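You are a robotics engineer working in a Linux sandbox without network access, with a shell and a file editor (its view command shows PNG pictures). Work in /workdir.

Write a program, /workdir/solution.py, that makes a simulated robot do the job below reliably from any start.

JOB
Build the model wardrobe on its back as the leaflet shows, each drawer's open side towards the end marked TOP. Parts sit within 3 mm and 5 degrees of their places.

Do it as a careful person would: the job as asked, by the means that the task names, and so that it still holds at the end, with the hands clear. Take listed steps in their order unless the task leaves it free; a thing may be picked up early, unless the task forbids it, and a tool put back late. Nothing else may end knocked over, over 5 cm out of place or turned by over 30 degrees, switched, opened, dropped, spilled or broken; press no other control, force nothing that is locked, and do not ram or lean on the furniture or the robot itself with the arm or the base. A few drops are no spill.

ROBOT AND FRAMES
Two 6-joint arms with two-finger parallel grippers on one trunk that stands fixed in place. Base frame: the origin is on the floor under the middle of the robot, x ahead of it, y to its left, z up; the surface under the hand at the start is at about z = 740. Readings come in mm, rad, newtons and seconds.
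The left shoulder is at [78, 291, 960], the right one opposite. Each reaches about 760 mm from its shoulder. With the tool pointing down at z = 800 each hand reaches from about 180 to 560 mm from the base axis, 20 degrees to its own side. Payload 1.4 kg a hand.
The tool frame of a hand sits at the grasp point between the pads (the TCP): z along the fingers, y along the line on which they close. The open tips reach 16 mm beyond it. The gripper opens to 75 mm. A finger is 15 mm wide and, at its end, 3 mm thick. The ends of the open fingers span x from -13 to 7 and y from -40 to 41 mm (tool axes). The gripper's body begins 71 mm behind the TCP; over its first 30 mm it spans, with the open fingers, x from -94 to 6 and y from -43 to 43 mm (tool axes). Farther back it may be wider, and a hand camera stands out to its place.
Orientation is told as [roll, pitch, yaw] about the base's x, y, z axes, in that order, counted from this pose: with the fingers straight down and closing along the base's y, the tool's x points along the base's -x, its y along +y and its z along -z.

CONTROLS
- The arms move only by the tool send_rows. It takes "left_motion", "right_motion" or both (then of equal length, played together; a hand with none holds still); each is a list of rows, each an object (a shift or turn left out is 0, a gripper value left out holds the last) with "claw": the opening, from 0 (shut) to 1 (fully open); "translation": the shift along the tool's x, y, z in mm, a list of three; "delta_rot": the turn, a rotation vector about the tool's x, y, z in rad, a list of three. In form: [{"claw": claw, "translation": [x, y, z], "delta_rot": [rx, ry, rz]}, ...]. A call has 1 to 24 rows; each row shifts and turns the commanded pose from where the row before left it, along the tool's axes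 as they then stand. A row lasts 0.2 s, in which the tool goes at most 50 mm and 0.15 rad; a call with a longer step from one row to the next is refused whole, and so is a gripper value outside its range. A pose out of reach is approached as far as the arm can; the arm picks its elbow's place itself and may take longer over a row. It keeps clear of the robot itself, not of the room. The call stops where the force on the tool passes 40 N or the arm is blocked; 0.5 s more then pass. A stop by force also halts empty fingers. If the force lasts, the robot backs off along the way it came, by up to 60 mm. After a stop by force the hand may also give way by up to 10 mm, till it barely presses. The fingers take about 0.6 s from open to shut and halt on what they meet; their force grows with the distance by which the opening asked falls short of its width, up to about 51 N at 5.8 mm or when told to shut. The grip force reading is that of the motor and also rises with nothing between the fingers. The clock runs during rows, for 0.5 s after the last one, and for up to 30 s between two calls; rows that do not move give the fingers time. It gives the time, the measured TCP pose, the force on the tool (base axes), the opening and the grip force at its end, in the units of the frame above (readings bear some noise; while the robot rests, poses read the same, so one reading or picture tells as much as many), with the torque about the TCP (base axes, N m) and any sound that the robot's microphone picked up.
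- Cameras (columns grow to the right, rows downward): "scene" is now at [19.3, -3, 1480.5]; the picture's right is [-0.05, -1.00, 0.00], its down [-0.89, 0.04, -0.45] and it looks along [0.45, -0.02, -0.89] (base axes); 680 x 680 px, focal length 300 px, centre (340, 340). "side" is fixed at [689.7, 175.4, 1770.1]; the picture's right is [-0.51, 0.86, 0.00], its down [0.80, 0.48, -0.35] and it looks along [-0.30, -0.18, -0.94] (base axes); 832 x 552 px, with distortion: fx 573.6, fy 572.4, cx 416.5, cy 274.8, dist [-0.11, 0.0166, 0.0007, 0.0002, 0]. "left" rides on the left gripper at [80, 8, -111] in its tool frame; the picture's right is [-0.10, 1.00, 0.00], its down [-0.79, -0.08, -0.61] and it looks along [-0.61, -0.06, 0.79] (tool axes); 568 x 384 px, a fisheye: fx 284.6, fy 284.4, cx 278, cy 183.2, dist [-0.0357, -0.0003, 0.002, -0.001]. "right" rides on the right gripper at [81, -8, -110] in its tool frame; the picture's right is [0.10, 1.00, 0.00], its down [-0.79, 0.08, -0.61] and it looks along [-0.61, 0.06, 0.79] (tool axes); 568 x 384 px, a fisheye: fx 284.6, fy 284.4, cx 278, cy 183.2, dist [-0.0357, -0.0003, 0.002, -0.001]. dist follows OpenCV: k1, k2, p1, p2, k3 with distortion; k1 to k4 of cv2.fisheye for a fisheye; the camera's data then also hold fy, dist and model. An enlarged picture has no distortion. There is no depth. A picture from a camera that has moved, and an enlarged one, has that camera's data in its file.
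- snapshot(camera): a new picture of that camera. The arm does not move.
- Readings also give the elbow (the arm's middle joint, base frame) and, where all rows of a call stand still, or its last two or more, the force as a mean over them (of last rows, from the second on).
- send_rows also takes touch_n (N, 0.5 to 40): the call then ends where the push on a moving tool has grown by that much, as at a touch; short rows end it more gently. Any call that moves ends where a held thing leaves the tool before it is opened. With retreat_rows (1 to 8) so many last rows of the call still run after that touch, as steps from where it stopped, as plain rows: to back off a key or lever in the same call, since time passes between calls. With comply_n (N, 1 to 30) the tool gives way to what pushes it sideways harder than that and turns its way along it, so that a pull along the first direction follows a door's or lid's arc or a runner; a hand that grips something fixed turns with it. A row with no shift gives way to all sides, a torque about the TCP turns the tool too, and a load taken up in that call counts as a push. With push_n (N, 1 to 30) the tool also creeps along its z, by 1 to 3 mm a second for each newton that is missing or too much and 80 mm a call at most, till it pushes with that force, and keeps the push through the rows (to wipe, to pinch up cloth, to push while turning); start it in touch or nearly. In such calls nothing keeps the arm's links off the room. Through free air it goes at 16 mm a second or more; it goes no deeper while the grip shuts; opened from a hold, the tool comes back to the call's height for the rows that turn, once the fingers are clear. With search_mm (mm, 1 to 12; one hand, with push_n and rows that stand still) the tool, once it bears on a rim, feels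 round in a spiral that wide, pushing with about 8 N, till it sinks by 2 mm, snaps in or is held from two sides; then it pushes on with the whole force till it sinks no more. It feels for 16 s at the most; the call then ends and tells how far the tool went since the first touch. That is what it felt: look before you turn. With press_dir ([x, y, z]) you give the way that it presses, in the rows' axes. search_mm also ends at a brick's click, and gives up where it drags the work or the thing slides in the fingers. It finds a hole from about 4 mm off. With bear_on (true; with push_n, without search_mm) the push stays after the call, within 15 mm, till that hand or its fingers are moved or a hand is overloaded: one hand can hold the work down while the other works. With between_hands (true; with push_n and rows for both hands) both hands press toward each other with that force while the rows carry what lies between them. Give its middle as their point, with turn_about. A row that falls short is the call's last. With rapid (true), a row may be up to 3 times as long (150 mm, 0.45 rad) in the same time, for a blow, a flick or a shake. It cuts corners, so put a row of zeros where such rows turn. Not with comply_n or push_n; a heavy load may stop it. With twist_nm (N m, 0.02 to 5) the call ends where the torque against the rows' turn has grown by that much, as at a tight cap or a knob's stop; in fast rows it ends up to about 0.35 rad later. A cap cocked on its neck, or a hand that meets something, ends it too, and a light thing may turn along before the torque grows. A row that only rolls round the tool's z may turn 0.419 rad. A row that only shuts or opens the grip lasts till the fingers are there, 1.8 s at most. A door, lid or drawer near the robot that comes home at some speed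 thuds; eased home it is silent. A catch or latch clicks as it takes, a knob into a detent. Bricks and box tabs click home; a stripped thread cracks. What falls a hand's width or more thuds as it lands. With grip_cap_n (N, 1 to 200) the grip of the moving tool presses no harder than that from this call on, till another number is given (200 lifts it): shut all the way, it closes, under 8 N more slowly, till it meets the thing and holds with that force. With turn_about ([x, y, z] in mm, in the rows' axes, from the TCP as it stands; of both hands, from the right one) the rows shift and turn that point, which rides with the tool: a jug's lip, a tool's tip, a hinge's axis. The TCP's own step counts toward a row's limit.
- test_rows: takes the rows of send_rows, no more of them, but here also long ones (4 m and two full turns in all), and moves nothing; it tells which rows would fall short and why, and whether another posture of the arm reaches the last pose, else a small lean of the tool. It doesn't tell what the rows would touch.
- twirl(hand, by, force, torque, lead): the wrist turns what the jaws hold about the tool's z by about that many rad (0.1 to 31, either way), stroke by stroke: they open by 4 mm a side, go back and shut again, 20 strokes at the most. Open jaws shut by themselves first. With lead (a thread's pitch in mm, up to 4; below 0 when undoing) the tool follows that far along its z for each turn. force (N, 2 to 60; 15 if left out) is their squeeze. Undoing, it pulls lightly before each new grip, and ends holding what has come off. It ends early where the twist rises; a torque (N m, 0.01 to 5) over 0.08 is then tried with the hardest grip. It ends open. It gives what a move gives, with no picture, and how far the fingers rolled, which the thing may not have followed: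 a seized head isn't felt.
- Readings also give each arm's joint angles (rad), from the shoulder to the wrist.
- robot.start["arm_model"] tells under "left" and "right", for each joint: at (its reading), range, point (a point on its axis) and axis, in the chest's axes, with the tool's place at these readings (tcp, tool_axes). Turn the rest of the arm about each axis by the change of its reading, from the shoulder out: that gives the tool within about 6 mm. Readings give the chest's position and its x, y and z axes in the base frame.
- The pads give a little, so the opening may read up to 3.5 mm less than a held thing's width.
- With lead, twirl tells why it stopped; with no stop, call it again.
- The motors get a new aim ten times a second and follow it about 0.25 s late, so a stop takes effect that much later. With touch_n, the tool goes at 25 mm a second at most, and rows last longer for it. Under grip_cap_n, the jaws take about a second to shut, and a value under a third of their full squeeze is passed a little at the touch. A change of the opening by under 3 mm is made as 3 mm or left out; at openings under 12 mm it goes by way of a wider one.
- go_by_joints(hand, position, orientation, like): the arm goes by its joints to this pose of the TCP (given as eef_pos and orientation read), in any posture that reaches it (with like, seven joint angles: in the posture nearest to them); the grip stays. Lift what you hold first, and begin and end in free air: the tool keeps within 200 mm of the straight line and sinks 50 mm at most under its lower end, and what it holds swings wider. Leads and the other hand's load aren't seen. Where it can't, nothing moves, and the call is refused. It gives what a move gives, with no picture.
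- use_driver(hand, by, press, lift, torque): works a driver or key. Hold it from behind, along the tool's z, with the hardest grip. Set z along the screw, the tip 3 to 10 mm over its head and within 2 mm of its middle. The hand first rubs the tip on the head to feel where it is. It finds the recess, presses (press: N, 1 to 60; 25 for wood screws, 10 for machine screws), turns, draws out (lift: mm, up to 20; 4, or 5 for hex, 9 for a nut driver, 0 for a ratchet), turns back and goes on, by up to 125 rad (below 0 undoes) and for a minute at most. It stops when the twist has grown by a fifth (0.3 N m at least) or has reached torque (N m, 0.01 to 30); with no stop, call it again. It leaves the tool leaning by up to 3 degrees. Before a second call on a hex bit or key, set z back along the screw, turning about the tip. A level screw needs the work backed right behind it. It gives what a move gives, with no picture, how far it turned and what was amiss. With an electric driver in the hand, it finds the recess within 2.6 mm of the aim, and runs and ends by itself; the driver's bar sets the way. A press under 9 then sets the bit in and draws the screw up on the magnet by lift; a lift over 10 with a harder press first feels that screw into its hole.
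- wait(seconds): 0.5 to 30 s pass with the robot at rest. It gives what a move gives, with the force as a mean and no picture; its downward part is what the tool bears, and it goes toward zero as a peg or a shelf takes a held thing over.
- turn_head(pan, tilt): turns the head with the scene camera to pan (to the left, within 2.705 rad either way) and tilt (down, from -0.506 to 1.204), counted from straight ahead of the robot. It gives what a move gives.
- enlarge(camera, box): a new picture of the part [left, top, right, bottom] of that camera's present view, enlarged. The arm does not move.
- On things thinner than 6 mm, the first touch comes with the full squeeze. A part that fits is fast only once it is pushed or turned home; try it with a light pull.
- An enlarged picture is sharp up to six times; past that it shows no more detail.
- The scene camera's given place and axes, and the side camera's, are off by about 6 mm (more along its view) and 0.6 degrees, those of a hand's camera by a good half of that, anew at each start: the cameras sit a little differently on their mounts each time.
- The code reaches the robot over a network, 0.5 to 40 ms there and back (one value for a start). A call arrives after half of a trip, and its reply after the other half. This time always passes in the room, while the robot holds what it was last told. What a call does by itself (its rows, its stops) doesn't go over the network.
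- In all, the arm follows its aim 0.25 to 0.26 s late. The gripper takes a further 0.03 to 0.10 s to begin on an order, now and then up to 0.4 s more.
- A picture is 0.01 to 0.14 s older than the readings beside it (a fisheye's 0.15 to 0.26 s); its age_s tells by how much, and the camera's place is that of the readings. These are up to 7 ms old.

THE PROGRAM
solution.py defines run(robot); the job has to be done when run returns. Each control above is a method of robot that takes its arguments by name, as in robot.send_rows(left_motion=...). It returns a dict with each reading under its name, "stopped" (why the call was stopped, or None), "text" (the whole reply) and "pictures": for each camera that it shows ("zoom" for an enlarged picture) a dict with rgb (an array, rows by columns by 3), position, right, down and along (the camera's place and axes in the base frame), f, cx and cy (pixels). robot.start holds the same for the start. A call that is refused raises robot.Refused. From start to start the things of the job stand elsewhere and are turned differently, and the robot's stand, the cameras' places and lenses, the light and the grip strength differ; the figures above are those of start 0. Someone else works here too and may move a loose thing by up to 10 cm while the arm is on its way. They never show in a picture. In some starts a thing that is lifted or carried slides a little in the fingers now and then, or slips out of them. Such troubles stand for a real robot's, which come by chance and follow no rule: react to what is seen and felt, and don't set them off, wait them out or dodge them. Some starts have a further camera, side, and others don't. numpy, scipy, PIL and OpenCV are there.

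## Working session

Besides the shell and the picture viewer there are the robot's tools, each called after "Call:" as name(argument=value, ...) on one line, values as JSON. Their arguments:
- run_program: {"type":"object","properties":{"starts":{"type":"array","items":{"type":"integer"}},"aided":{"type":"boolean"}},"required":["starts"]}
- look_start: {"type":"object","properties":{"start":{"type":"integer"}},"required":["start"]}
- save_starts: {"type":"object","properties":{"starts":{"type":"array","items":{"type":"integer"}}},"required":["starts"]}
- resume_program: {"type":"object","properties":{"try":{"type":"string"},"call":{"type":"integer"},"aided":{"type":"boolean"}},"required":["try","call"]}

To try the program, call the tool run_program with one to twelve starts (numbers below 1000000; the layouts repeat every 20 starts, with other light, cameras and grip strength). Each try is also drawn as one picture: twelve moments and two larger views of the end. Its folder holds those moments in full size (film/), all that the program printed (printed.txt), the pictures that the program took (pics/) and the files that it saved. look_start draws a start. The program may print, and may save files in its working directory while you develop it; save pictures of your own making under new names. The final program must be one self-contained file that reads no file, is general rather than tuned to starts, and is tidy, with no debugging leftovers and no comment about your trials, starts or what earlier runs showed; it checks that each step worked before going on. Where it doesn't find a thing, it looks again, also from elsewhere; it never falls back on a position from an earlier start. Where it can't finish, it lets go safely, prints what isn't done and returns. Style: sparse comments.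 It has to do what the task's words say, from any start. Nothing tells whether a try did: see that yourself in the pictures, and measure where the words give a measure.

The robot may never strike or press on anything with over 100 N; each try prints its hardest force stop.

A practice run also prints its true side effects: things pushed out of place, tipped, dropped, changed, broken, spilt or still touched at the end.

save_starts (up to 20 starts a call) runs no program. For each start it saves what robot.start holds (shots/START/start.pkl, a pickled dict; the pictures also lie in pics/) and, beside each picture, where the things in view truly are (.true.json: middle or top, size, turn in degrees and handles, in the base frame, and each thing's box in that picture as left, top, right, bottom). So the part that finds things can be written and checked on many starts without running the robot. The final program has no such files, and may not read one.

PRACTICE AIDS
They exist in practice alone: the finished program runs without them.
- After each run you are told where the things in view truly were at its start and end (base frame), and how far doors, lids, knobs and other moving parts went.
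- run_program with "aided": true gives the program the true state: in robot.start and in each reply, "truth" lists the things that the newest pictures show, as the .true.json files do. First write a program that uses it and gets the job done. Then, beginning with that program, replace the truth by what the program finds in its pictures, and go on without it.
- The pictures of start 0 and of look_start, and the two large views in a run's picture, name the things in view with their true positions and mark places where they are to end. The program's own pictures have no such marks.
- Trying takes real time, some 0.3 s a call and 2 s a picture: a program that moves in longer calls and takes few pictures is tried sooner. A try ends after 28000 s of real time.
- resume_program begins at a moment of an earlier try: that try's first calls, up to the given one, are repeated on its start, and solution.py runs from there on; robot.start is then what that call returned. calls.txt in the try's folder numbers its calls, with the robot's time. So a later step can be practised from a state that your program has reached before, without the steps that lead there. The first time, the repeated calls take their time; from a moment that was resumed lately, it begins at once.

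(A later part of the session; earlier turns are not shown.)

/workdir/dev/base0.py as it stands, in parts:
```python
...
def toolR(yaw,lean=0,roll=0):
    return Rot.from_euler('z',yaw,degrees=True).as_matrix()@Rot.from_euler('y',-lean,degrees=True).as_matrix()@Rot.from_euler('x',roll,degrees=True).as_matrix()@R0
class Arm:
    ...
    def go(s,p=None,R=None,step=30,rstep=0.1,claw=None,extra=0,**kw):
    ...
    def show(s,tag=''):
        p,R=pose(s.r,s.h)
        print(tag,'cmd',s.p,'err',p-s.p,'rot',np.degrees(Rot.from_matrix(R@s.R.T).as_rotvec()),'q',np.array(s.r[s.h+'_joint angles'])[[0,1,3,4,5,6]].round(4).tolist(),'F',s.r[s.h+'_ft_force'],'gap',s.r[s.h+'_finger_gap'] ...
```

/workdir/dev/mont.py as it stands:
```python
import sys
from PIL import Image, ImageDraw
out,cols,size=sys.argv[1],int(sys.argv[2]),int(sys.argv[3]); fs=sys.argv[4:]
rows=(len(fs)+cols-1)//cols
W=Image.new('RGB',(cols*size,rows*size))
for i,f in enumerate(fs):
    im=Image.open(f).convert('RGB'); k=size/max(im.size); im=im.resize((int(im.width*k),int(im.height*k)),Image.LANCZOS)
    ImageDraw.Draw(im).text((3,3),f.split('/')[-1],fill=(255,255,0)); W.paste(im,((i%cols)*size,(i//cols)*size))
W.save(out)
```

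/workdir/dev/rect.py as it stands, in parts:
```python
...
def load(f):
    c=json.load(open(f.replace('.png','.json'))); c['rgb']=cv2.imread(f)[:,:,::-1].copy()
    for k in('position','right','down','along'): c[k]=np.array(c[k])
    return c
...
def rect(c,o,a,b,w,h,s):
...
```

View /tmp/r.png

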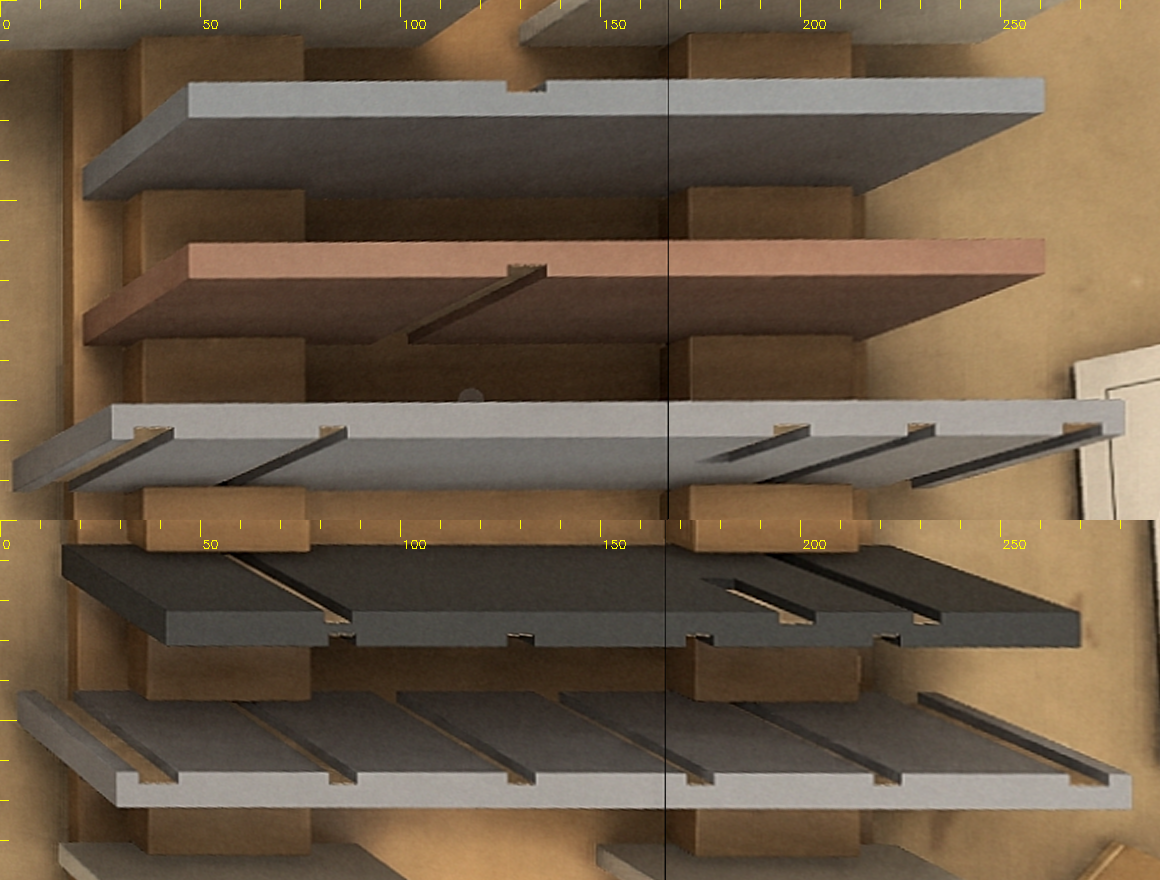

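```bash
mkdir -p /workdir/src && cd /workdir && cat > src/a_geom.py <<'EOF'
import itertools

import cv2
import numpy as np
from scipy import ndimage
from scipy.spatial import cKDTree
from scipy.spatial.transform import Rotation

DEG = np.pi / 180
UP = np.array([0.0, 0.0, 1.0])


# ---------------------------------------------------------------- poses

def pose(t=(0, 0, 0), r=(0, 0, 0)):
    T = np.eye(4)
    T[:3, :3] = cv2.Rodrigues(np.array(r, float))[0]
    T[:3, 3] = t
    return T


def flat(x, y, z, yaw=0.0):
    return pose((x, y, z), (0, 0, yaw))


def inv(T):
    S = np.eye(4)
    S[:3, :3] = T[:3, :3].T
    S[:3, 3] = -T[:3, :3].T @ T[:3, 3]
    return S


def apply(T, P):
    return np.asarray(P, float) @ T[:3, :3].T + T[:3, 3]


def rotvec(R):
    return Rotation.from_matrix(R[:3, :3]).as_rotvec()


def twist(T):
    return np.r_[T[:3, 3], rotvec(T)]


def heading(T):
    return np.arctan2(T[1, 0], T[0, 0])


def wrap(a):
    return (a + np.pi) % (2 * np.pi) - np.pi


def shifted(T, d):
    S = T.copy()
    S[:3, 3] += d
    return S


def blend(A, B, s):
    T = A @ pose(r=rotvec(inv(A) @ B) * s)
    T[:3, 3] = A[:3, 3] + s * (B[:3, 3] - A[:3, 3])
    return T


def sigma(t, r):
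    """Six standard deviations from millimetres and degrees."""
    return np.r_[np.broadcast_to(t, 3), np.broadcast_to(r, 3) * DEG].astype(float)


# ---------------------------------------------------------------- shapes

def box(x0, x1, y0, y1, z0, z1):
    return np.sort([[x0, y0, z0], [x1, y1, z1]], axis=0).astype(float)


def runs_of(flags):
    step = np.diff(np.r_[0, flags.astype(int), 0])
    return zip(np.flatnonzero(step > 0), np.flatnonzero(step < 0))


class Shape:
    """Boxes less holes, with the edges that a camera can see on them."""

    def __init__(self, solids, holes=(), drawn=True):
        self.boxes = np.array(solids)
        self.hull = np.array([self.boxes[:, 0].min(0), self.boxes[:, 1].max(0)])
        self.edges = np.zeros((0, 2, 3))
        self.sharp = np.zeros(0, bool)
        if drawn:
            self.carve(list(solids), list(holes))

    def carve(self, solids, holes):
        corners = np.clip(np.concatenate(solids + holes), *self.hull)
        grid = [np.unique(corners[:, a].round(3)) for a in range(3)]
        mid = np.stack(np.meshgrid(*[(g[1:] + g[:-1]) / 2 for g in grid], indexing="ij"), -1)
        full = np.zeros(mid.shape[:3], bool)
        for k, b in enumerate(solids + holes):
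            full[((mid > b[0]) & (mid < b[1])).all(-1)] = k < len(solids)
        edges, sharp = [], []
        for a in range(3):
            b, c = [k for k in range(3) if k != a]
            cells = np.pad(np.moveaxis(full, a, 2), ((1, 1), (1, 1), (0, 0))).astype(int)
            count = cells[1:, 1:] + cells[1:, :-1] + cells[:-1, 1:] + cells[:-1, :-1]
            for j, k, n in itertools.product(range(len(grid[b])), range(len(grid[c])), (1, 3)):
                for span in runs_of(count[j, k] == n):
                    e = np.zeros((2, 3))
                    e[:, a], e[:, b], e[:, c] = grid[a][list(span)], grid[b][j], grid[c][k]
                    edges.append(e)
                    sharp.append(n == 1)
        self.edges, self.sharp = np.array(edges), np.array(sharp)
        boxes, left = [], full.copy()
        while left.any():
            lo = np.argwhere(left)[0]
            hi = lo + 1
            for a in range(3):
                while hi[a] < full.shape[a] and full[tuple(map(slice, lo, hi + np.eye(3, dtype=int)[a]))].all():
                    hi[a] += 1
            left[tuple(map(slice, lo, hi))] = False
            boxes.append([[grid[a][i[a]] for a in range(3)] for i in (lo, hi)])
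        self.boxes = np.array(boxes)

    def outline(self, eye):
        return self.edges, self.sharp


class Rod(Shape):
    """A round bar along x whose lowest line lies at z = 0."""

    def __init__(self, length, radius):
        core = 0.68 * radius
        super().__init__([box(0.4 - length / 2, length / 2 - 0.4, -core, core, radius - core, radius + core)], drawn=False)
        self.hull = box(-length / 2, length / 2, -radius, radius, 0, 2 * radius)
        self.half, self.radius = length / 2, radius

    def outline(self, eye):
        facing = np.arctan2(eye[2] - self.radius, eye[1])

        def point(x, angle):
            return [x, self.radius * np.cos(facing + angle), self.radius * (1 + np.sin(facing + angle))]

        rim = np.arccos(self.radius / np.hypot(eye[1], eye[2] - self.radius))
        edges = [[point(-self.half, a), point(self.half, a)] for a in (-rim, rim)]
        for x in (-self.half, self.half):
            for a in (0, np.pi) if eye[0] / x > 1 else (0,):
                edges.append([point(x, a - 0.45), point(x, a + 0.45)])
        return np.array(edges), np.ones(len(edges), bool)


class Frame:
    """A pose that hangs on a parent frame; with a shape it is a body."""

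    def __init__(self, local, parent=None, shape=None, name=""):
        self.local, self.parent, self.shape, self.name = local, parent, shape, name

    @property
    def world(self):
        return self.local if self.parent is None else self.parent.world @ self.local

    def chain(self):
        return [self] + (self.parent.chain() if self.parent else [])

    def put(self, world):
        self.local = world if self.parent is None else inv(self.parent.world) @ world

    def hang_on(self, parent):
        world = self.world
        self.parent = parent
        self.put(world)


def crosses(boxes, origin, rays):
    """Which segments from origin along rays pass through which boxes."""
    slope = (1 / np.where(np.abs(rays) < 1e-6, 1e-6, rays)).astype(np.float32)
    near, far = np.float32(0), np.float32(1)
    for a in range(3):
        t0 = np.outer(slope[:, a], np.float32(boxes[:, 0, a] - origin[a]))
        t1 = np.outer(slope[:, a], np.float32(boxes[:, 1, a] - origin[a]))
        near = np.maximum(near, np.minimum(t0, t1))
        far = np.minimum(far, np.maximum(t0, t1))
    return near < far


def hidden(eye, points, bodies):
    rays = points - eye
    rays = rays * (1 - 0.35 / np.linalg.norm(rays, axis=1))[:, None]
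    out = np.zeros(len(points), bool)
    for body in bodies:
        back = inv(body.world)
        origin, local = apply(back, eye), rays @ back[:3, :3].T
        near = np.flatnonzero(crosses(body.shape.hull[None], origin, local)[:, 0] & ~out)
        if len(near):
            out[near] = crosses(body.shape.boxes, origin, local[near]).any(1)
    return out
EOF
cat > src/b_vision.py <<'EOF'


# ---------------------------------------------------------------- fitting models to pictures

def camera_pose(picture):
    T = np.eye(4)
    T[:3, :3] = Rotation.from_matrix(np.array([picture[k] for k in ("right", "down", "along")]).T).as_matrix()
    T[:3, 3] = picture["position"]
    return T


class View:
    """An undistorted picture and the frame of the camera that took it."""

    def __init__(self, picture, frame):
        self.frame, self.f = frame, picture["f"]
        self.centre = np.array([picture["cx"], picture["cy"]]) - 0.5
        self.rgb = cv2.GaussianBlur(picture["rgb"].astype(np.float32), (0, 0), 0.6)
        self.size = np.array(self.rgb.shape[1::-1])

    def project(self, points):
        P = apply(inv(self.frame.world), points)
        return self.centre + self.f * P[..., :2] / np.maximum(P[..., 2:], 1.0)

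    def inside(self, uv, margin=4):
        return ((uv > margin) & (uv < self.size - 1 - margin)).all(-1)

    def colours(self, uv):
        uv = np.asarray(uv, np.float32)
        pairs = uv.reshape(-1, 2)
        pad = np.pad(pairs, ((0, -len(pairs) % 256), (0, 0))).reshape(-1, 256, 2)
        out = cv2.remap(self.rgb, pad, None, cv2.INTER_LINEAR, borderMode=cv2.BORDER_REPLICATE)
        return out.reshape(-1, 3)[:len(pairs)].reshape(uv.shape[:-1] + (3,))

    def on_plane(self, uv, z):
        T = self.frame.world
        uv = np.asarray(uv, float)
        rays = np.concatenate([(uv - self.centre) / self.f, np.ones(uv.shape[:-1] + (1,))], -1) @ T[:3, :3].T
        return T[:3, 3] + rays * ((z - T[2, 3]) / rays[..., 2:])


class Probes:
    """Points on the visible edges of some bodies, with the picture's contrast across each."""

    def __init__(self, view, wanted, bodies, reach):
        self.view, self.reach = view, int(reach)
        self.scatter(wanted, bodies)
        if len(self.local):
            self.scan()

    def scatter(self, wanted, bodies):
        view, eye = self.view, self.view.frame.world[:3, 3]
        rows = [np.zeros((0, 12))]
        for k, body in enumerate(bodies):
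            T = body.world
            edges, sharp = body.shape.outline(apply(inv(T), eye))
            if not len(edges):
                continue
            ends = view.project(apply(T, edges))
            seen = (ends.max(1) > 0).all(1) & (ends.min(1) < view.size).all(1)
            count = np.clip(np.linalg.norm(ends[:, 1] - ends[:, 0], axis=1) / 4, 1, 300).astype(int) * seen
            edge = np.repeat(np.arange(len(edges)), count)
            index = np.arange(len(edge)) - np.repeat(np.cumsum(count) - count, count)
            along = edges[edge, 1] - edges[edge, 0]
            local = edges[edge, 0] + along * ((index + 0.5) / count[edge])[:, None]
            use = (body in wanted) & sharp[edge] & ((index % 2 == 0) | (count[edge] < 12))
            along = along / np.linalg.norm(along, axis=1)[:, None]
            rows.append(np.c_[local, apply(T, local), along @ T[:3, :3].T, np.full(len(edge), k), edge + 1000 * k, use])
        rows = np.concatenate(rows)
        rows = rows[view.inside(view.project(rows[:, 3:6]))]
        rows = rows[~hidden(eye, rows[:, 3:6], bodies)]
        uv = view.project(rows[:, 3:6])
        tangent = view.project(rows[:, 3:6] + 0.2 * rows[:, 6:9]) - uv
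        tangent /= np.linalg.norm(tangent, axis=1)[:, None] + 1e-9
        normal = tangent[:, ::-1] * [-1, 1]
        keep = rows[:, 11] > 0
        pairs = cKDTree(uv).query_pairs(3.8, output_type="ndarray")
        for i, j in (pairs.T, pairs.T[::-1]):
            apart = np.abs(((uv[j] - uv[i]) * normal[i]).sum(1))
            keep[i[(rows[i, 10] != rows[j, 10]) & (apart > 0.5) & (np.abs((normal[i] * normal[j]).sum(1)) > 0.7)]] = False
        rows, self.uv, self.normal, self.tangent = rows[keep], uv[keep], normal[keep], tangent[keep]
        self.local, self.edge = rows[:, :3], rows[:, 10].astype(int)
        self.members = {bodies[int(k)]: np.flatnonzero(rows[:, 9] == k) for k in np.unique(rows[:, 9])}

    def scan(self):
        steps = np.arange(-self.reach - 2, self.reach + 3)
        line = self.uv[:, None] + steps[:, None] * self.normal[:, None]
        rgb = sum(self.view.colours(line + s * self.tangent[:, None]) for s in (-2.0, -0.7, 0.7, 2.0)) / 4
        slope = np.linalg.norm(rgb[:, 2:] - rgb[:, :-2], axis=2)
        left, mid, right = slope[:, :-2], slope[:, 1:-1], slope[:, 2:]
        contrast = mid / (rgb[:, 2:-2].mean(2) + 40)
        peak = (mid >= left) & (mid > right) & (contrast > 0.03)
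        self.offset = steps[2:-2] + np.clip(0.5 * (left - right) / np.minimum(left - 2 * mid + right, -1e-6), -0.5, 0.5)
        self.strength = peak * np.minimum((contrast - 0.02) / 0.1, 1.0)
        _, group, size = np.unique(self.edge, return_inverse=True, return_counts=True)
        self.crowd = size[group]

    def linearise(self, frames):
        """How far each probe now lies across its edge from where it was scanned, and the slopes of that."""
        points = np.zeros_like(self.local)
        for body, rows in self.members.items():
            points[rows] = apply(body.world, self.local[rows])
        T = self.view.frame.world
        P = apply(inv(T), points)
        moved = ((self.view.project(points) - self.uv) * self.normal).sum(1)
        pull = np.c_[self.normal, -(self.normal * P[:, :2]).sum(1) / P[:, 2]] * (self.view.f / P[:, 2:]) @ T[:3, :3].T
        J = np.zeros((len(points), 6 * len(frames)))
        for k, frame in enumerate(frames):
            sign = np.full(len(points), -float(frame in self.view.frame.chain()))
            for body, rows in self.members.items():
                sign[rows] += frame in body.chain()
            if sign.any():
                W = frame.world
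                g = pull @ W[:3, :3] * sign[:, None]
                J[:, 6 * k:6 * k + 6] = np.c_[g, np.cross(apply(inv(W), points), g)]
        return moved, J

    def match(self, moved, width):
        miss = self.offset - moved[:, None]
        worth = self.strength * np.exp(-0.5 * (miss / width) ** 2)
        best = worth.argmax(1)
        rows = np.arange(len(best))
        return miss[rows, best], worth[rows, best]


def nudge(frames, step):
    for k, frame in enumerate(frames):
        frame.local = frame.local @ pose(step[6 * k:6 * k + 3], step[6 * k + 3:6 * k + 6])


def search(views, wanted, bodies, spread, rng, reach=None):
    """Move the frames of spread, within about twice their deviations, to where the edges agree best."""
    frames, scale = list(spread), np.concatenate(list(spread.values()))
    slopes, tables = [], []
    reach = reach or 40
    for view in views:
        probes = Probes(view, wanted, bodies, reach)
        if len(probes.local):
            J = probes.linearise(frames)[1] * scale
            rows = np.flatnonzero(np.abs(J).max(1) > 0)
            rows = rng.permutation(rows)[:400]
            slopes.append(J[rows])
            tables.append(probes.strength[rows] / np.sqrt(1 + probes.crowd[rows, None] / 12))
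    if sum(map(len, slopes)) < 8:
        return
    J, table = np.float32(np.concatenate(slopes)), np.float32(np.concatenate(tables))
    total = table.max(1).sum() + 1e-6
    table = np.pad(table, ((0, 0), (1, 1)))
    base = np.arange(len(table)) * table.shape[1]
    distance = np.abs(np.arange(table.shape[1])[:, None] - np.arange(table.shape[1]))
    swing = np.sqrt((J ** 2).sum(1).mean())
    values, axes = np.linalg.eigh(J.T @ J / len(J))
    crowd = np.r_[np.zeros((1, len(scale))), rng.normal(size=(2500, len(scale)))]
    for width in np.geomspace(np.clip(swing / 2.5, 1.5, 7), 1.0, 7):
        soft = np.zeros_like(table)
        for shift in range(-int(2.5 * width), int(2.5 * width) + 1):
            soft = np.maximum(soft, ndimage.shift(table, (0, shift), order=0) * np.exp(-0.5 * (shift / width) ** 2))
        soft[:, [0, -1]] = 0
        cells = np.clip(np.float32(crowd) @ J.T + (reach + 1.5), 0, table.shape[1] - 1).astype(int)
        score = soft.ravel()[cells + base].sum(1) / total - 0.002 * (crowd ** 2).sum(1)
        best = crowd[np.argsort(-score)[:60]]
        jump = axes * np.minimum(0.6, 0.7 * width / np.sqrt(np.maximum(values, 1e-9) * np.sum(values > width ** 2 / 4) + 1e-9))
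        crowd = np.r_[best, np.repeat(best, 16, 0) + rng.normal(size=(960, len(scale))) @ jump.T]
    nudge(frames, best[0] * scale)


class Fit:
    """Least squares on the edges, each frame of spread tied to its prior pose."""

    def __init__(self, views, wanted, bodies, spread, prior=None, widths=((3.0, 2.0, 1.4), (1.2, 0.8, 0.7))):
        self.frames = frames = list(spread)
        prior = {f: f.local.copy() for f in frames} | (prior or {})
        tie = 1 / np.concatenate(list(spread.values())) ** 2
        for stage in widths:
            self.probes = [p for p in (Probes(v, wanted, bodies, 3 * stage[0] + 2) for v in views) if len(p.local)]
            for width in np.repeat(stage, 2):
                H = np.diag(tie)
                g = -tie * np.concatenate([twist(inv(prior[f]) @ f.local) for f in frames])
                for probes in self.probes:
                    moved, J = probes.linearise(frames)
                    miss, worth = probes.match(moved, width)
                    weight = worth / (0.3 ** 2 + probes.crowd * 0.15 ** 2)
                    H += J.T @ (J * weight[:, None])
                    g += J.T @ (weight * miss)
                nudge(frames, np.linalg.solve(H, g))
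        self.cov = np.linalg.inv(H)
        self.tally = {}
        for probes in self.probes:
            miss, worth = probes.match(probes.linearise([])[0], 1.0)
            for body, rows in probes.members.items():
                self.tally[probes.view, body] = np.array([((np.abs(miss[rows]) < 1) & (worth[rows] > 0.1)).sum(), len(rows)])

    def support(self, body=None, view=None):
        """The share of probes that found their edge, and how many did."""
        found, tried = sum((n for (v, b), n in self.tally.items() if body in (None, b) and view in (None, v)), np.zeros(2))
        return found / max(tried, 1), found

    def deviation(self, frame):
        k = 6 * self.frames.index(frame)
        return np.sqrt(np.diag(self.cov)[k:k + 6])
EOF
cat > src/c_model.py <<'EOF'


# ---------------------------------------------------------------- the kit

TABLE = 740.0
BED, DECK, RIM = 8.0, 15.0, 76.0
THICK, THIN, PLAY, SLOT = 9.0, 6.0, 0.8, 3.0
SIDE_Y, END_X, DIVIDER_Y = 107.4, 114.8, -22.0
LONG_X, SHORT_X, RAIL_X, RAIL_Z = (-70.0, 75.0), (-69.5, -25.3, 19.0, 65.0), 43.0, 48.0


def slotted(length, slots):
    holes = [box(x - (w + PLAY) / 2, x + (w + PLAY) / 2, s * (THICK / 2 - SLOT), s * THICK, z - BED, RIM)
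             for x, w, s, z in slots]
    return Shape([box(-length / 2, length / 2, -THICK / 2, THICK / 2, 0, RIM - BED)], holes)


def shelf(length):
    return Shape([box(-length / 2, length / 2, -THIN / 2, THIN / 2, 0, 53)])


def hanging_slots(side):
    return [(x, THIN, side, DECK) for x in LONG_X] + [(RAIL_X, 8.0, side, RAIL_Z)]


def drawer_slots(side):
    return [(x, THIN, side, DECK) for x in SHORT_X]


def end_slots(side):
    return [(x, THICK, side, 0) for x in (-END_X, END_X)]


GROOVE = (THICK + PLAY) / 2
SHAPES = {
    "back": Shape([box(-132, 132, -119, 119, 0, DECK)],
                  [box(-125.8, 125.8, y - GROOVE, y + GROOVE, BED, 99) for y in (-SIDE_Y, SIDE_Y)]
                  + [box(x - GROOVE, x + GROOVE, -SIDE_Y, SIDE_Y, BED, 99) for x in (-END_X, END_X)]
                  + [box(-END_X, END_X, DIVIDER_Y - GROOVE, DIVIDER_Y + GROOVE, BED, 99)]),
    "hanging side": slotted(250, end_slots(-1) + hanging_slots(-1)),
    "drawer side": slotted(250, end_slots(1) + drawer_slots(1)),
    "floor": slotted(211, [(DIVIDER_Y, THICK, -1, 0)]),
    "roof": slotted(211, [(DIVIDER_Y, THICK, 1, 0)]),
    "divider": slotted(225, hanging_slots(1) + drawer_slots(-1)),
    "rail": Rod(126, 4.0),
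    "long shelf": shelf(126),
    "short shelf": shelf(82),
    "drawer": Shape([box(-37.5, 37.5, -18.5, 18.5, 0, 60), box(-15, 15, -4, 4, 60, 73)],
                    [box(-34.5, 34.5, -15.5, 99, 3, 55)]),
    "door": Shape([box(-109.5, 109.5, -30, 30, 0, 5), box(-25, 25, -22, -14, 5, 18)]),
}
EOF
cat > dev/lib.py <<'EOF'
import json,glob,sys,pickle,time
import numpy as np,cv2
np.set_printoptions(suppress=True,precision=2,linewidth=200)
for _f in sorted(glob.glob('/workdir/src/*.py')): exec(compile(open(_f).read(),_f,'exec'))
def loadpic(f):
    c=json.load(open(f.replace('.png','.json'))); c['rgb']=cv2.imread(f)[:,:,::-1].copy()
    for k in('position','right','down','along'): c[k]=np.array(c[k])
    return c
def overlay(view,wanted,bodies,scale=1):
    im=cv2.resize(np.clip(view.rgb,0,255).astype(np.uint8)[:,:,::-1],None,fx=scale,fy=scale,interpolation=cv2.INTER_CUBIC).copy()
    p=Probes(view,wanted,bodies,4)
    if len(p.local):
        miss,worth=p.match(np.zeros(len(p.local)),1.0)
        for uv,m,w in zip(p.uv,miss,worth):
            c=(0,255,0) if abs(m)<1 and w>0.1 else (0,0,255)
            cv2.circle(im,tuple(np.round(((uv+0.5)*scale-0.5)*16).astype(int)),16,c,-1,cv2.LINE_AA,4)
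    return im
def montage(ims,cols,path,size=None):
    size=size or max(max(i.shape[:2]) for i in ims); rows=-(-len(ims)//cols)
    W=np.zeros((rows*size,cols*size,3),np.uint8)
    for i,im in enumerate(ims):
        k=size/max(im.shape[:2]); im=cv2.resize(im,None,fx=k,fy=k,interpolation=cv2.INTER_AREA)
        W[(i//cols)*size:(i//cols)*size+im.shape[0],(i%cols)*size:(i%cols)*size+im.shape[1]]=im
    cv2.imwrite(path,W)
EOF
cat > dev/geo1.py <<'EOF'
exec(open('/workdir/dev/lib.py').read())
rng=np.random.default_rng(0)
def mk(n,x,y,z,yaw=0): return Frame(flat(x,y,z,yaw*DEG),None,SHAPES[n],n)
B=[mk('back',381,-9,740),mk('hanging side',413,145,748),mk('drawer side',413,-225,748),mk('floor',413,185,748),mk('roof',413,225,748),mk('divider',413,-185,748),
 mk('long shelf',337,265,748),mk('long shelf',489,265,748)]+[mk('short shelf',x,y,748) for x in(340,486) for y in(-265,-305)]+[mk('rail',415,414,758),
 mk('drawer',367,-440,740,172),mk('drawer',606,-302,740,-42),mk('drawer',533,-402,740,132)]
R='/workdir/runs/005_start0/pics/'
pics=[loadpic(R+f'{n:03d}_zoom.png') for n in range(5,17)]
cam=Frame(camera_pose(pics[0])); T0=cam.local.copy()
views=[View(p,cam) for p in pics]
t=time.time()
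search([views[i] for i in (1,3,6,8,10)],B[:12],B,{cam:sigma(6,0.6)},rng); print(time.time()-t)
f=Fit(views,B[:12],B,{cam:sigma(6,0.6)}); print(time.time()-t, twist(inv(T0)@cam.local)*[1,1,1,57,57,57])
f=Fit(views,B,B,{cam:sigma(6,0.6)}|{b:sigma((.5,.5,.2),(.5,.1,.5)) for b in B}); print(time.time()-t, twist(inv(T0)@cam.local)*[1,1,1,57,57,57])
for b in B: print(b.name,f.support(b),twist(b.local)*[1,1,1,57.3,57.3,57.3])
montage([overlay(views[i],B,B) for i in (6,10,3,4)],2,'/tmp/o.png')
pickle.dump((cam.local,[b.local for b in B]),open('/tmp/geo1.pkl','wb'))
EOF
python3 dev/geo1.py
```

```text
0.7803158760070801
1.1861724853515625 [ 0.49  0.9  -0.3  -0.68 -0.09  0.21]
1.86415433883667 [ 0.77 -0.55 -2.5  -0.78 -0.12  0.19]
back (np.float64(0.9256360078277887), np.float64(1892.0)) [380.37  -8.76 740.29  -0.02   0.11   0.48]
hanging side (np.float64(0.8936170212765957), np.float64(420.0)) [413.   145.54 748.17   0.02  -0.05  -0.01]
drawer side (np.float64(0.8900804289544236), np.float64(332.0)) [ 413.07 -225.7   748.13   -0.2     0.      0.02]
floor (np.float64(0.9224598930481284), np.float64(345.0)) [412.88 185.62 748.29   0.06  -0.13  -0.06]
roof (np.float64(0.9267676767676768), np.float64(367.0)) [412.85 225.78 748.27   0.1   -0.1   -0.09]
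divider (np.float64(0.9392624728850325), np.float64(433.0)) [ 413.13 -185.48  748.25   -0.08   -0.07    0.03]
long shelf (np.float64(0.8927738927738927), np.float64(383.0)) [336.82 266.26 747.55   0.28   0.2    0.12]
long shelf (np.float64(0.9537953795379538), np.float64(289.0)) [489.4  266.17 747.67   0.3    0.02   0.02]
short shelf (np.float64(0.7889908256880734), np.float64(86.0)) [ 339.82 -265.79  747.77   -0.13    0.1    -0.34]
short shelf (np.float64(0.869281045751634), np.float64(133.0)) [ 339.88 -305.93  747.73   -0.12    0.12   -0.29]
short shelf (np.float64(0.9019607843137255), np.float64(92.0)) [ 486.41 -265.95  747.95   -0.39    0.     -0.17]
short shelf (np.float64(0.8857142857142857), np.float64(93.0)) [ 486.5  -306.11  747.98   -0.46   -0.01   -0.28]
rail (np.float64(0.7730496453900709), np.float64(109.0)) [415.15 415.31 758.05  -0.09   0.13   0.05]
drawer (np.float64(0.6711711711711712), np.float64(149.0)) [ 366.69 -440.82  740.09   -0.14   -0.03  172.42]
drawer (np.float64(0.8359375), np.float64(107.0)) [ 606.61 -301.79  739.88    0.31   -0.28  -42.01]
drawer (np.float64(0.8181818181818182), np.float64(144.0)) [ 532.46 -402.35  739.89   -0.14    0.4   132.4 ]
```

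View /tmp/o.png

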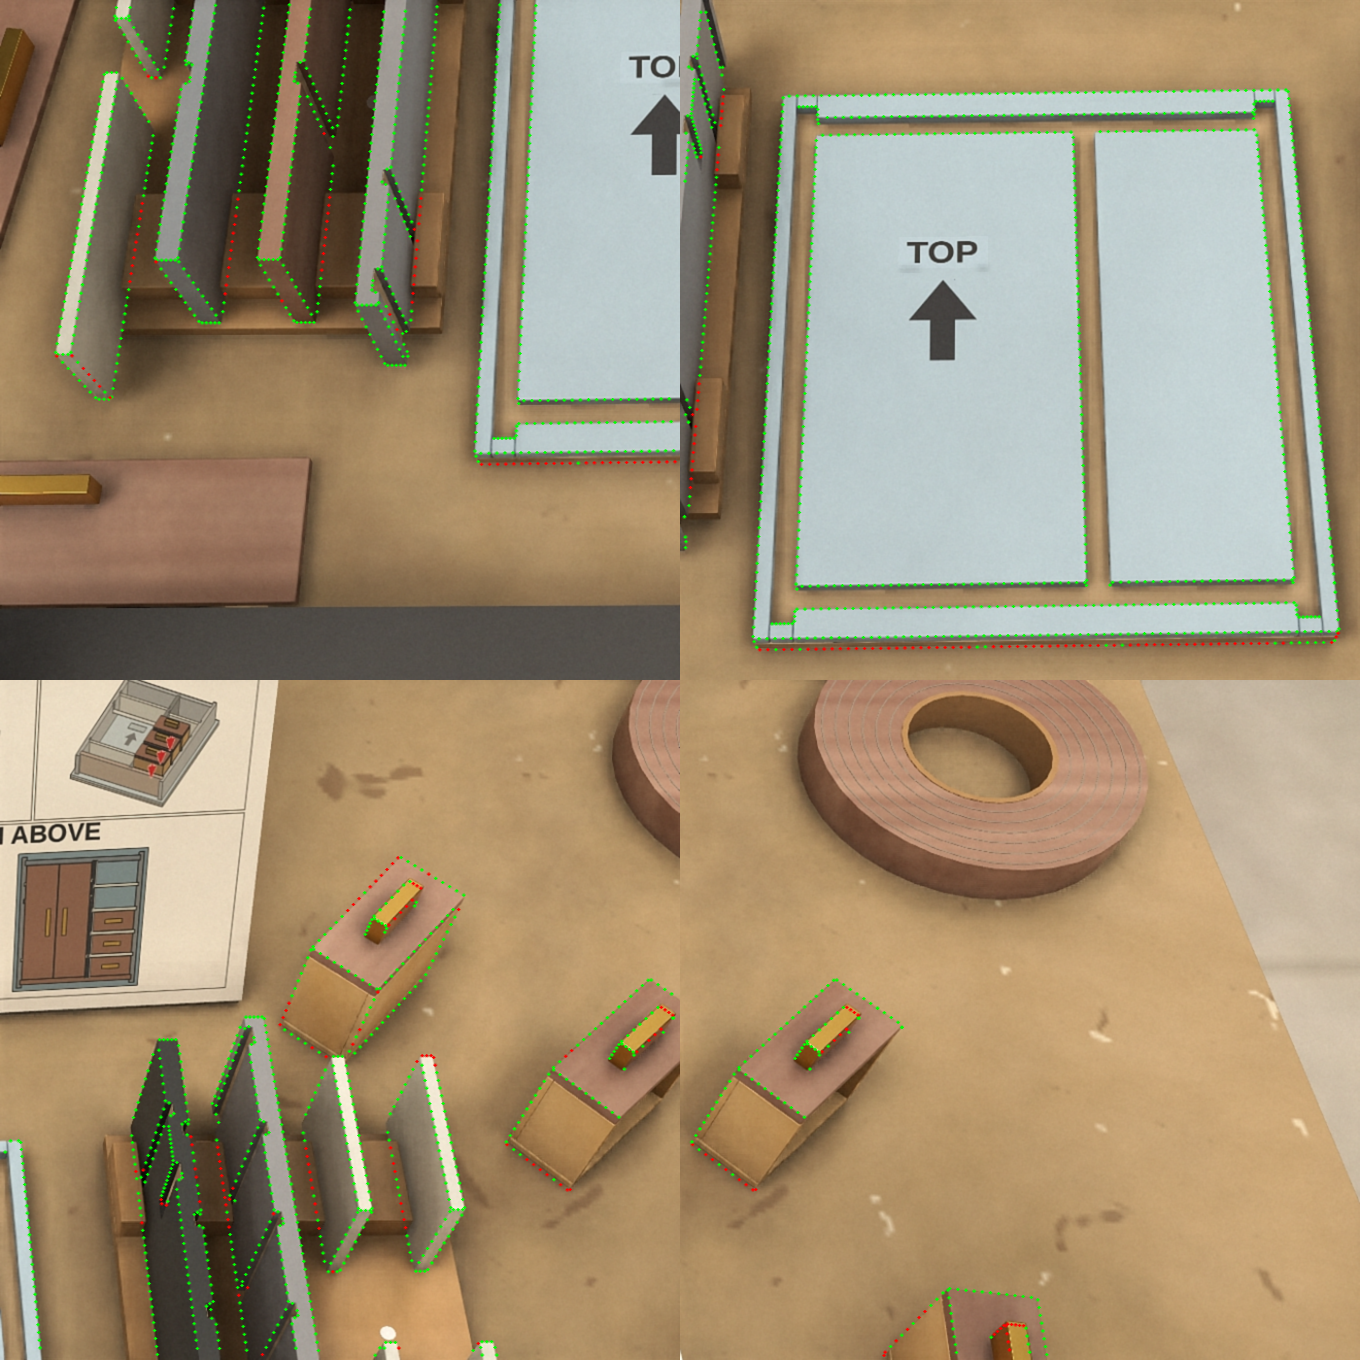

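```bash
cd /workdir && cat dev/base0.py > solution.py; cat >> solution.py <<'EOF'
def run(robot):
    L=Arm(robot,'left');Rr=Arm(robot,'right')
    def shots(a,boxes):
        a.show()
        for b in boxes: robot.enlarge(camera=a.h,box=b)
    B3=[[140,10,420,270],[210,30,350,170]]
    L.go([330,200,920],toolR(0),extra=2); L.show()
    Rr.go([330,-200,980],toolR(90,0))
    Rr.go([330,-40,980],toolR(90,70),extra=2); shots(Rr,B3)
    robot.enlarge(camera='left',box=[140,60,420,330])
    L.go(claw=0.35,extra=5); L.show();robot.enlarge(camera='left',box=[140,60,420,330])
    L.go(claw=0.12,extra=5); L.show();robot.enlarge(camera='left',box=[140,60,420,330])
    L.go(claw=0.0,extra=5); L.show();robot.enlarge(camera='left',box=[140,60,420,330])
    L.go([330,200,920],toolR(-90),claw=0.35,extra=2); L.show(); shots(Rr,B3)
    L.go([330,200,920],toolR(80),claw=0.35,extra=2); L.show(); shots(Rr,B3)
    robot.enlarge(camera='scene',box=[60,130,360,430])
    print(robot.test_rows(left_motion=[{'translation':[0,0,0]}]))
EOF
```

```text
(no output)
```

Call:
run_program(starts=[0])

```text
start 0: the program ran to its end; ended at 27 s after 21 calls; force stops 0; side effects: none; picture: runs/007_start0/film.png
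truly, at the start (base frame, mm): grooved back panel middle [381.0, -9.0, 747.0], turned -90.0 degrees; hanging bay side middle [413.0, 145.0, 782.0], turned -90.0 degrees; drawer bay side middle [413.0, -225.0, 782.0], turned -90.0 degrees; model floor board middle [413.0, 185.0, 782.0], turned -90.0 degrees; model roof board middle [413.0, 225.0, 782.0], turned -90.0 degrees; model divider middle [413.0, -185.0, 782.0], turned -90.0 degrees; model clothes rail middle [415.0, 414.0, 762.0], turned -90.0 degrees; long model shelf middle [337.0, 265.0, 774.0], turned -90.0 degrees; long model shelf middle [489.0, 265.0, 774.0], turned -90.0 degrees; short model shelf middle [340.0, -265.0, 774.0], turned -90.0 degrees; short model shelf middle [486.0, -265.0, 774.0], turned -90.0 degrees; short model shelf middle [340.0, -305.0, 774.0], turned -90.0 degrees; short model shelf middle [486.0, -305.0, 774.0], turned -90.0 degrees; model drawer insert middle [367.0, -440.0, 776.0], turned 172.0 degrees; model drawer insert middle [606.0, -302.0, 776.0], turned -42.0 degrees; model drawer insert middle [533.0, -402.0, 776.0], turned 132.0 degrees
truly, at the end (base frame, mm): grooved back panel middle [381.0, -9.0, 747.0], turned -90.0 degrees; hanging bay side middle [413.0, 145.0, 782.0], turned -90.0 degrees; drawer bay side middle [413.0, -225.0, 782.0], turned -90.0 degrees; model floor board middle [413.0, 185.0, 782.0], turned -90.0 degrees; model roof board middle [413.0, 225.0, 782.0], turned -90.0 degrees; model divider middle [413.0, -185.0, 782.0], turned -90.0 degrees; model clothes rail middle [415.0, 414.0, 762.0], turned -90.0 degrees; long model shelf middle [337.0, 265.0, 774.0], turned -90.0 degrees; long model shelf middle [489.0, 265.0, 774.0], turned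 -90.0 degrees; short model shelf middle [340.0, -265.0, 774.0], turned -90.0 degrees; short model shelf middle [486.0, -265.0, 774.0], turned -90.0 degrees; short model shelf middle [340.0, -305.0, 774.0], turned -90.0 degrees; short model shelf middle [486.0, -305.0, 774.0], turned -90.0 degrees; model drawer insert middle [367.0, -440.0, 776.0], turned 172.0 degrees; model drawer insert middle [606.0, -302.0, 776.0], turned -42.0 degrees; model drawer insert middle [533.0, -402.0, 776.0], turned 132.0 degrees
 cmd [330. 200. 920.] err [-1.5 -3.1  4.5] rot [-0.51 -0.63  0.17] q [0.316, 0.227, 1.792, 1.11, 1.567, 0.319] F [0.1, 0.1, 0.1] gap 75.0 0.0
 cmd [330. -40. 980.] err [ 4.  -0.2 -2. ] rot [-0.67 -0.1  -0.49] q [0.414, -0.038, 2.239, 0.113, 0.55, -0.667] F [0.8, -1.0, 0.4] gap 75.0 0.0
 cmd [330. 200. 920.] err [-2.2 -2.1  3.2] rot [-0.29 -0.29  0.29] q [0.314, 0.23, 1.794, 1.112, 1.567, 0.319] F [0.0, -0.3, -1.0] gap 26.0 0.0
 cmd [330. 200. 920.] err [-2.2 -2.2  2.8] rot [-0.29 -0.12  0.29] q [0.314, 0.232, 1.794, 1.112, 1.567, 0.319] F [-0.3, -1.1, 0.5] gap 9.9 0.0
 cmd [330. 200. 920.] err [-1.8 -2.2  2.6] rot [-0.17 -0.29  0.29] q [0.314, 0.232, 1.794, 1.11, 1.569, 0.319] F [-0.5, -0.3, -0.1] gap 0.0 39.5
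 cmd [330. 200. 920.] err [ 0.3  0.2 -1.3] rot [0.17 0.69 0.91] q [0.487, 0.173, 1.885, 1.098, 1.569, -1.068] F [0.4, -1.4, 0.0] gap 26.0 0.0
 cmd [330. -40. 980.] err [ 4.  -0.2 -2. ] rot [-0.67 -0.1  -0.49] q [0.414, -0.038, 2.239, 0.113, 0.55, -0.667] F [0.8, -1.0, 0.4] gap 75.0 0.0
 cmd [330. 200. 920.] err [-0.3 -1.2 -1. ] rot [ 0.35  0.64 -0.59] q [0.208, 0.086, 1.981, 1.087, 1.574, 1.593] F [0.4, -0.2, 0.3] gap 26.0 0.1
 cmd [330. -40. 980.] err [ 4.  -0.2 -2. ] rot [-0.67 -0.1  -0.49] q [0.414, -0.038, 2.239, 0.113, 0.55, -0.667] F [0.8, -1.0, 0.4] gap 75.0 0.0
{'stopped': None, 'text': 'every row is in reach', 'every row is in reach': '', 'pictures': {}}
```

```bash
cd /workdir && d=runs/$(ls -t runs | head -1); echo $d; python3 dev/mont.py /tmp/m0.png 3 480 $(ls $d/pics/*zoom.png | sed -n '1p;7p;9p;4p;5p;11p')
```

```text
runs/007_start0
```

View /tmp/m0.png

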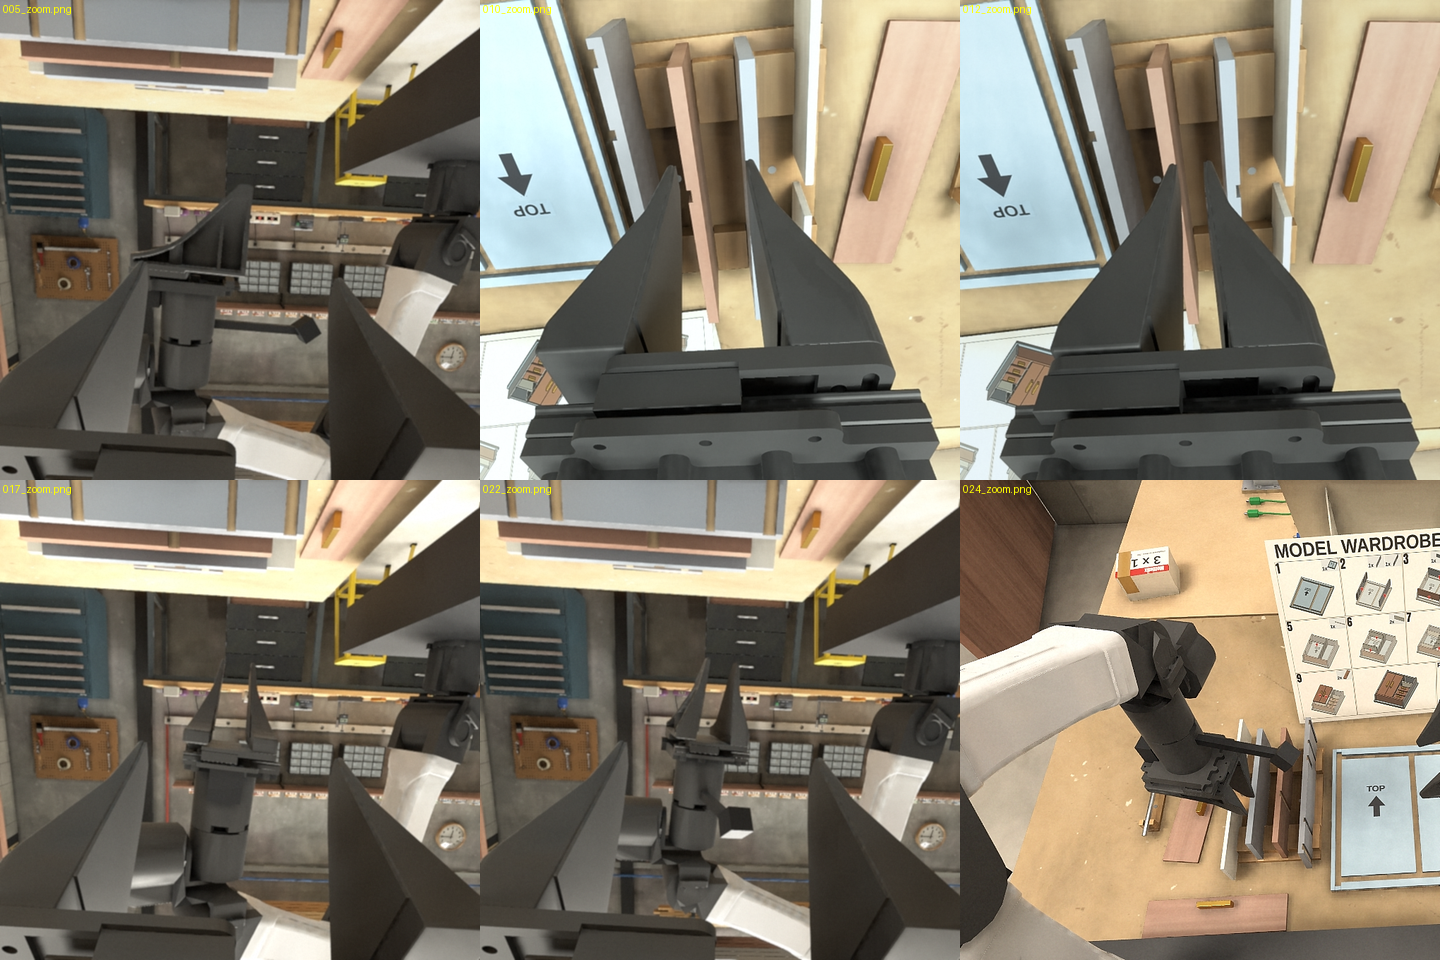

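```bash
cd /workdir && cat > /tmp/a.py <<'EOF'
import sys; sys.path.insert(0,'dev')
from rect import *
R='runs/007_start0/pics/'
c=load(R+'005_zoom.png'); a=rect(c,[220,162,1130],[1,0,0],[0,0,-1],250,260,3)
c=load(R+'017_zoom.png'); b=rect(c,[230,185,1130],[1,0,0],[0,0,-1],200,260,3)
im=np.hstack([a,b]); im=(255*(im/255.)**0.6).astype(np.uint8)
cv2.imwrite('/tmp/r.png',im[:,:,::-1])
EOF
python3 /tmp/a.py
```

```text
(no output)
```

View /tmp/r.png

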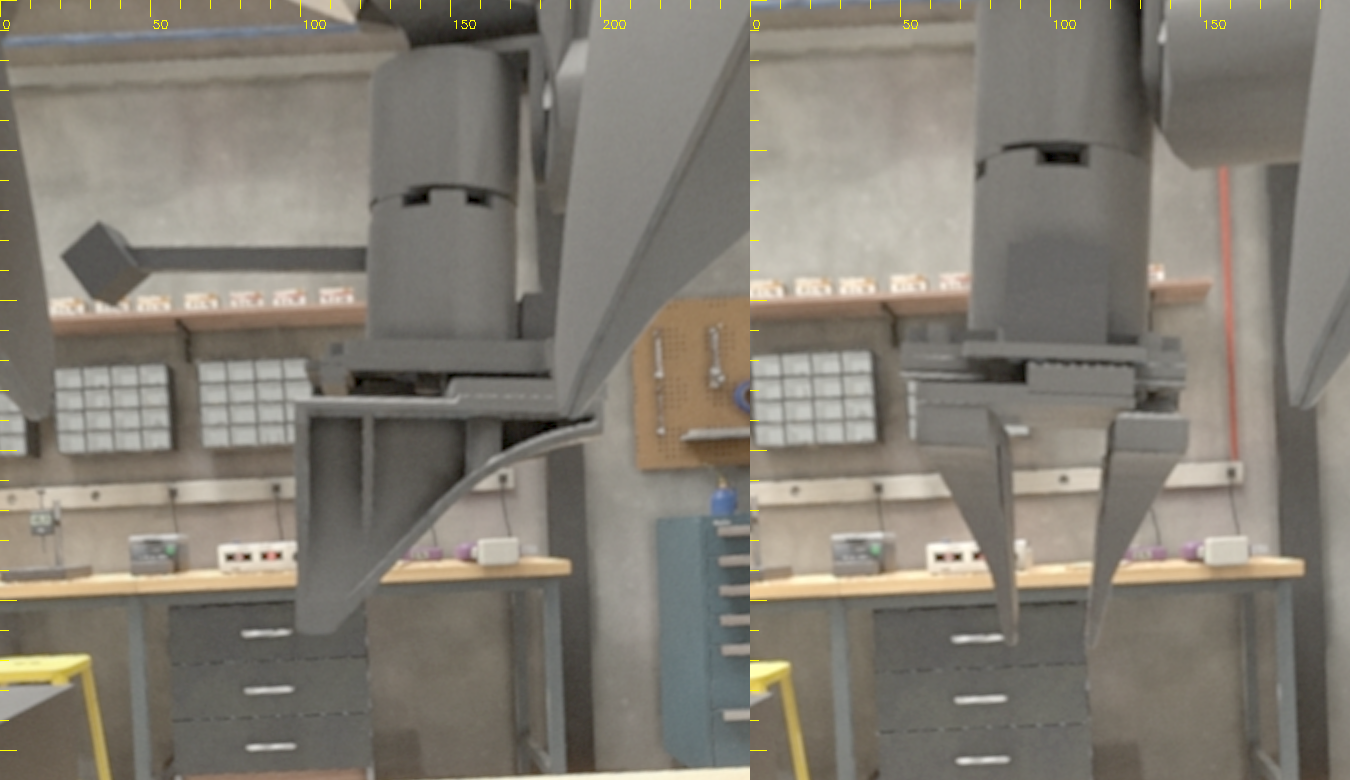

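```bash
cd /workdir && cat > /tmp/a.py <<'EOF'
import sys,pickle; sys.path.insert(0,'dev')
from rect import *
T,_=pickle.load(open('/tmp/geo1.pkl','rb'))
R='runs/005_start0/pics/'
out=0
for n in (5,6,7,8,9,10,11,12,13,14,16):
    c=load(R+'%03d_zoom.png'%n); c['position']=T[:3,3]; c['right'],c['down'],c['along']=T[:3,:3].T
    a=rect(c,[560,470,748],[0,-1,0],[-1,0,0],820,420,2)
    m=cv2.erode((a.sum(2)>0).astype(np.uint8),np.ones((3,3)))[...,None]>0
    out=np.where(m,a,out)
out=out.astype(np.uint8)
for x in range(0,820,10): cv2.line(out,(x*2,0),(x*2,8 if x%50 else 16),(255,255,0),1)
for x in range(0,420,10): cv2.line(out,(0,x*2),(8 if x%50 else 16,x*2),(255,255,0),1)
cv2.imwrite('/tmp/r.png',out[:,:,::-1])
EOF
python3 /tmp/a.py
```

```text
(no output)
```

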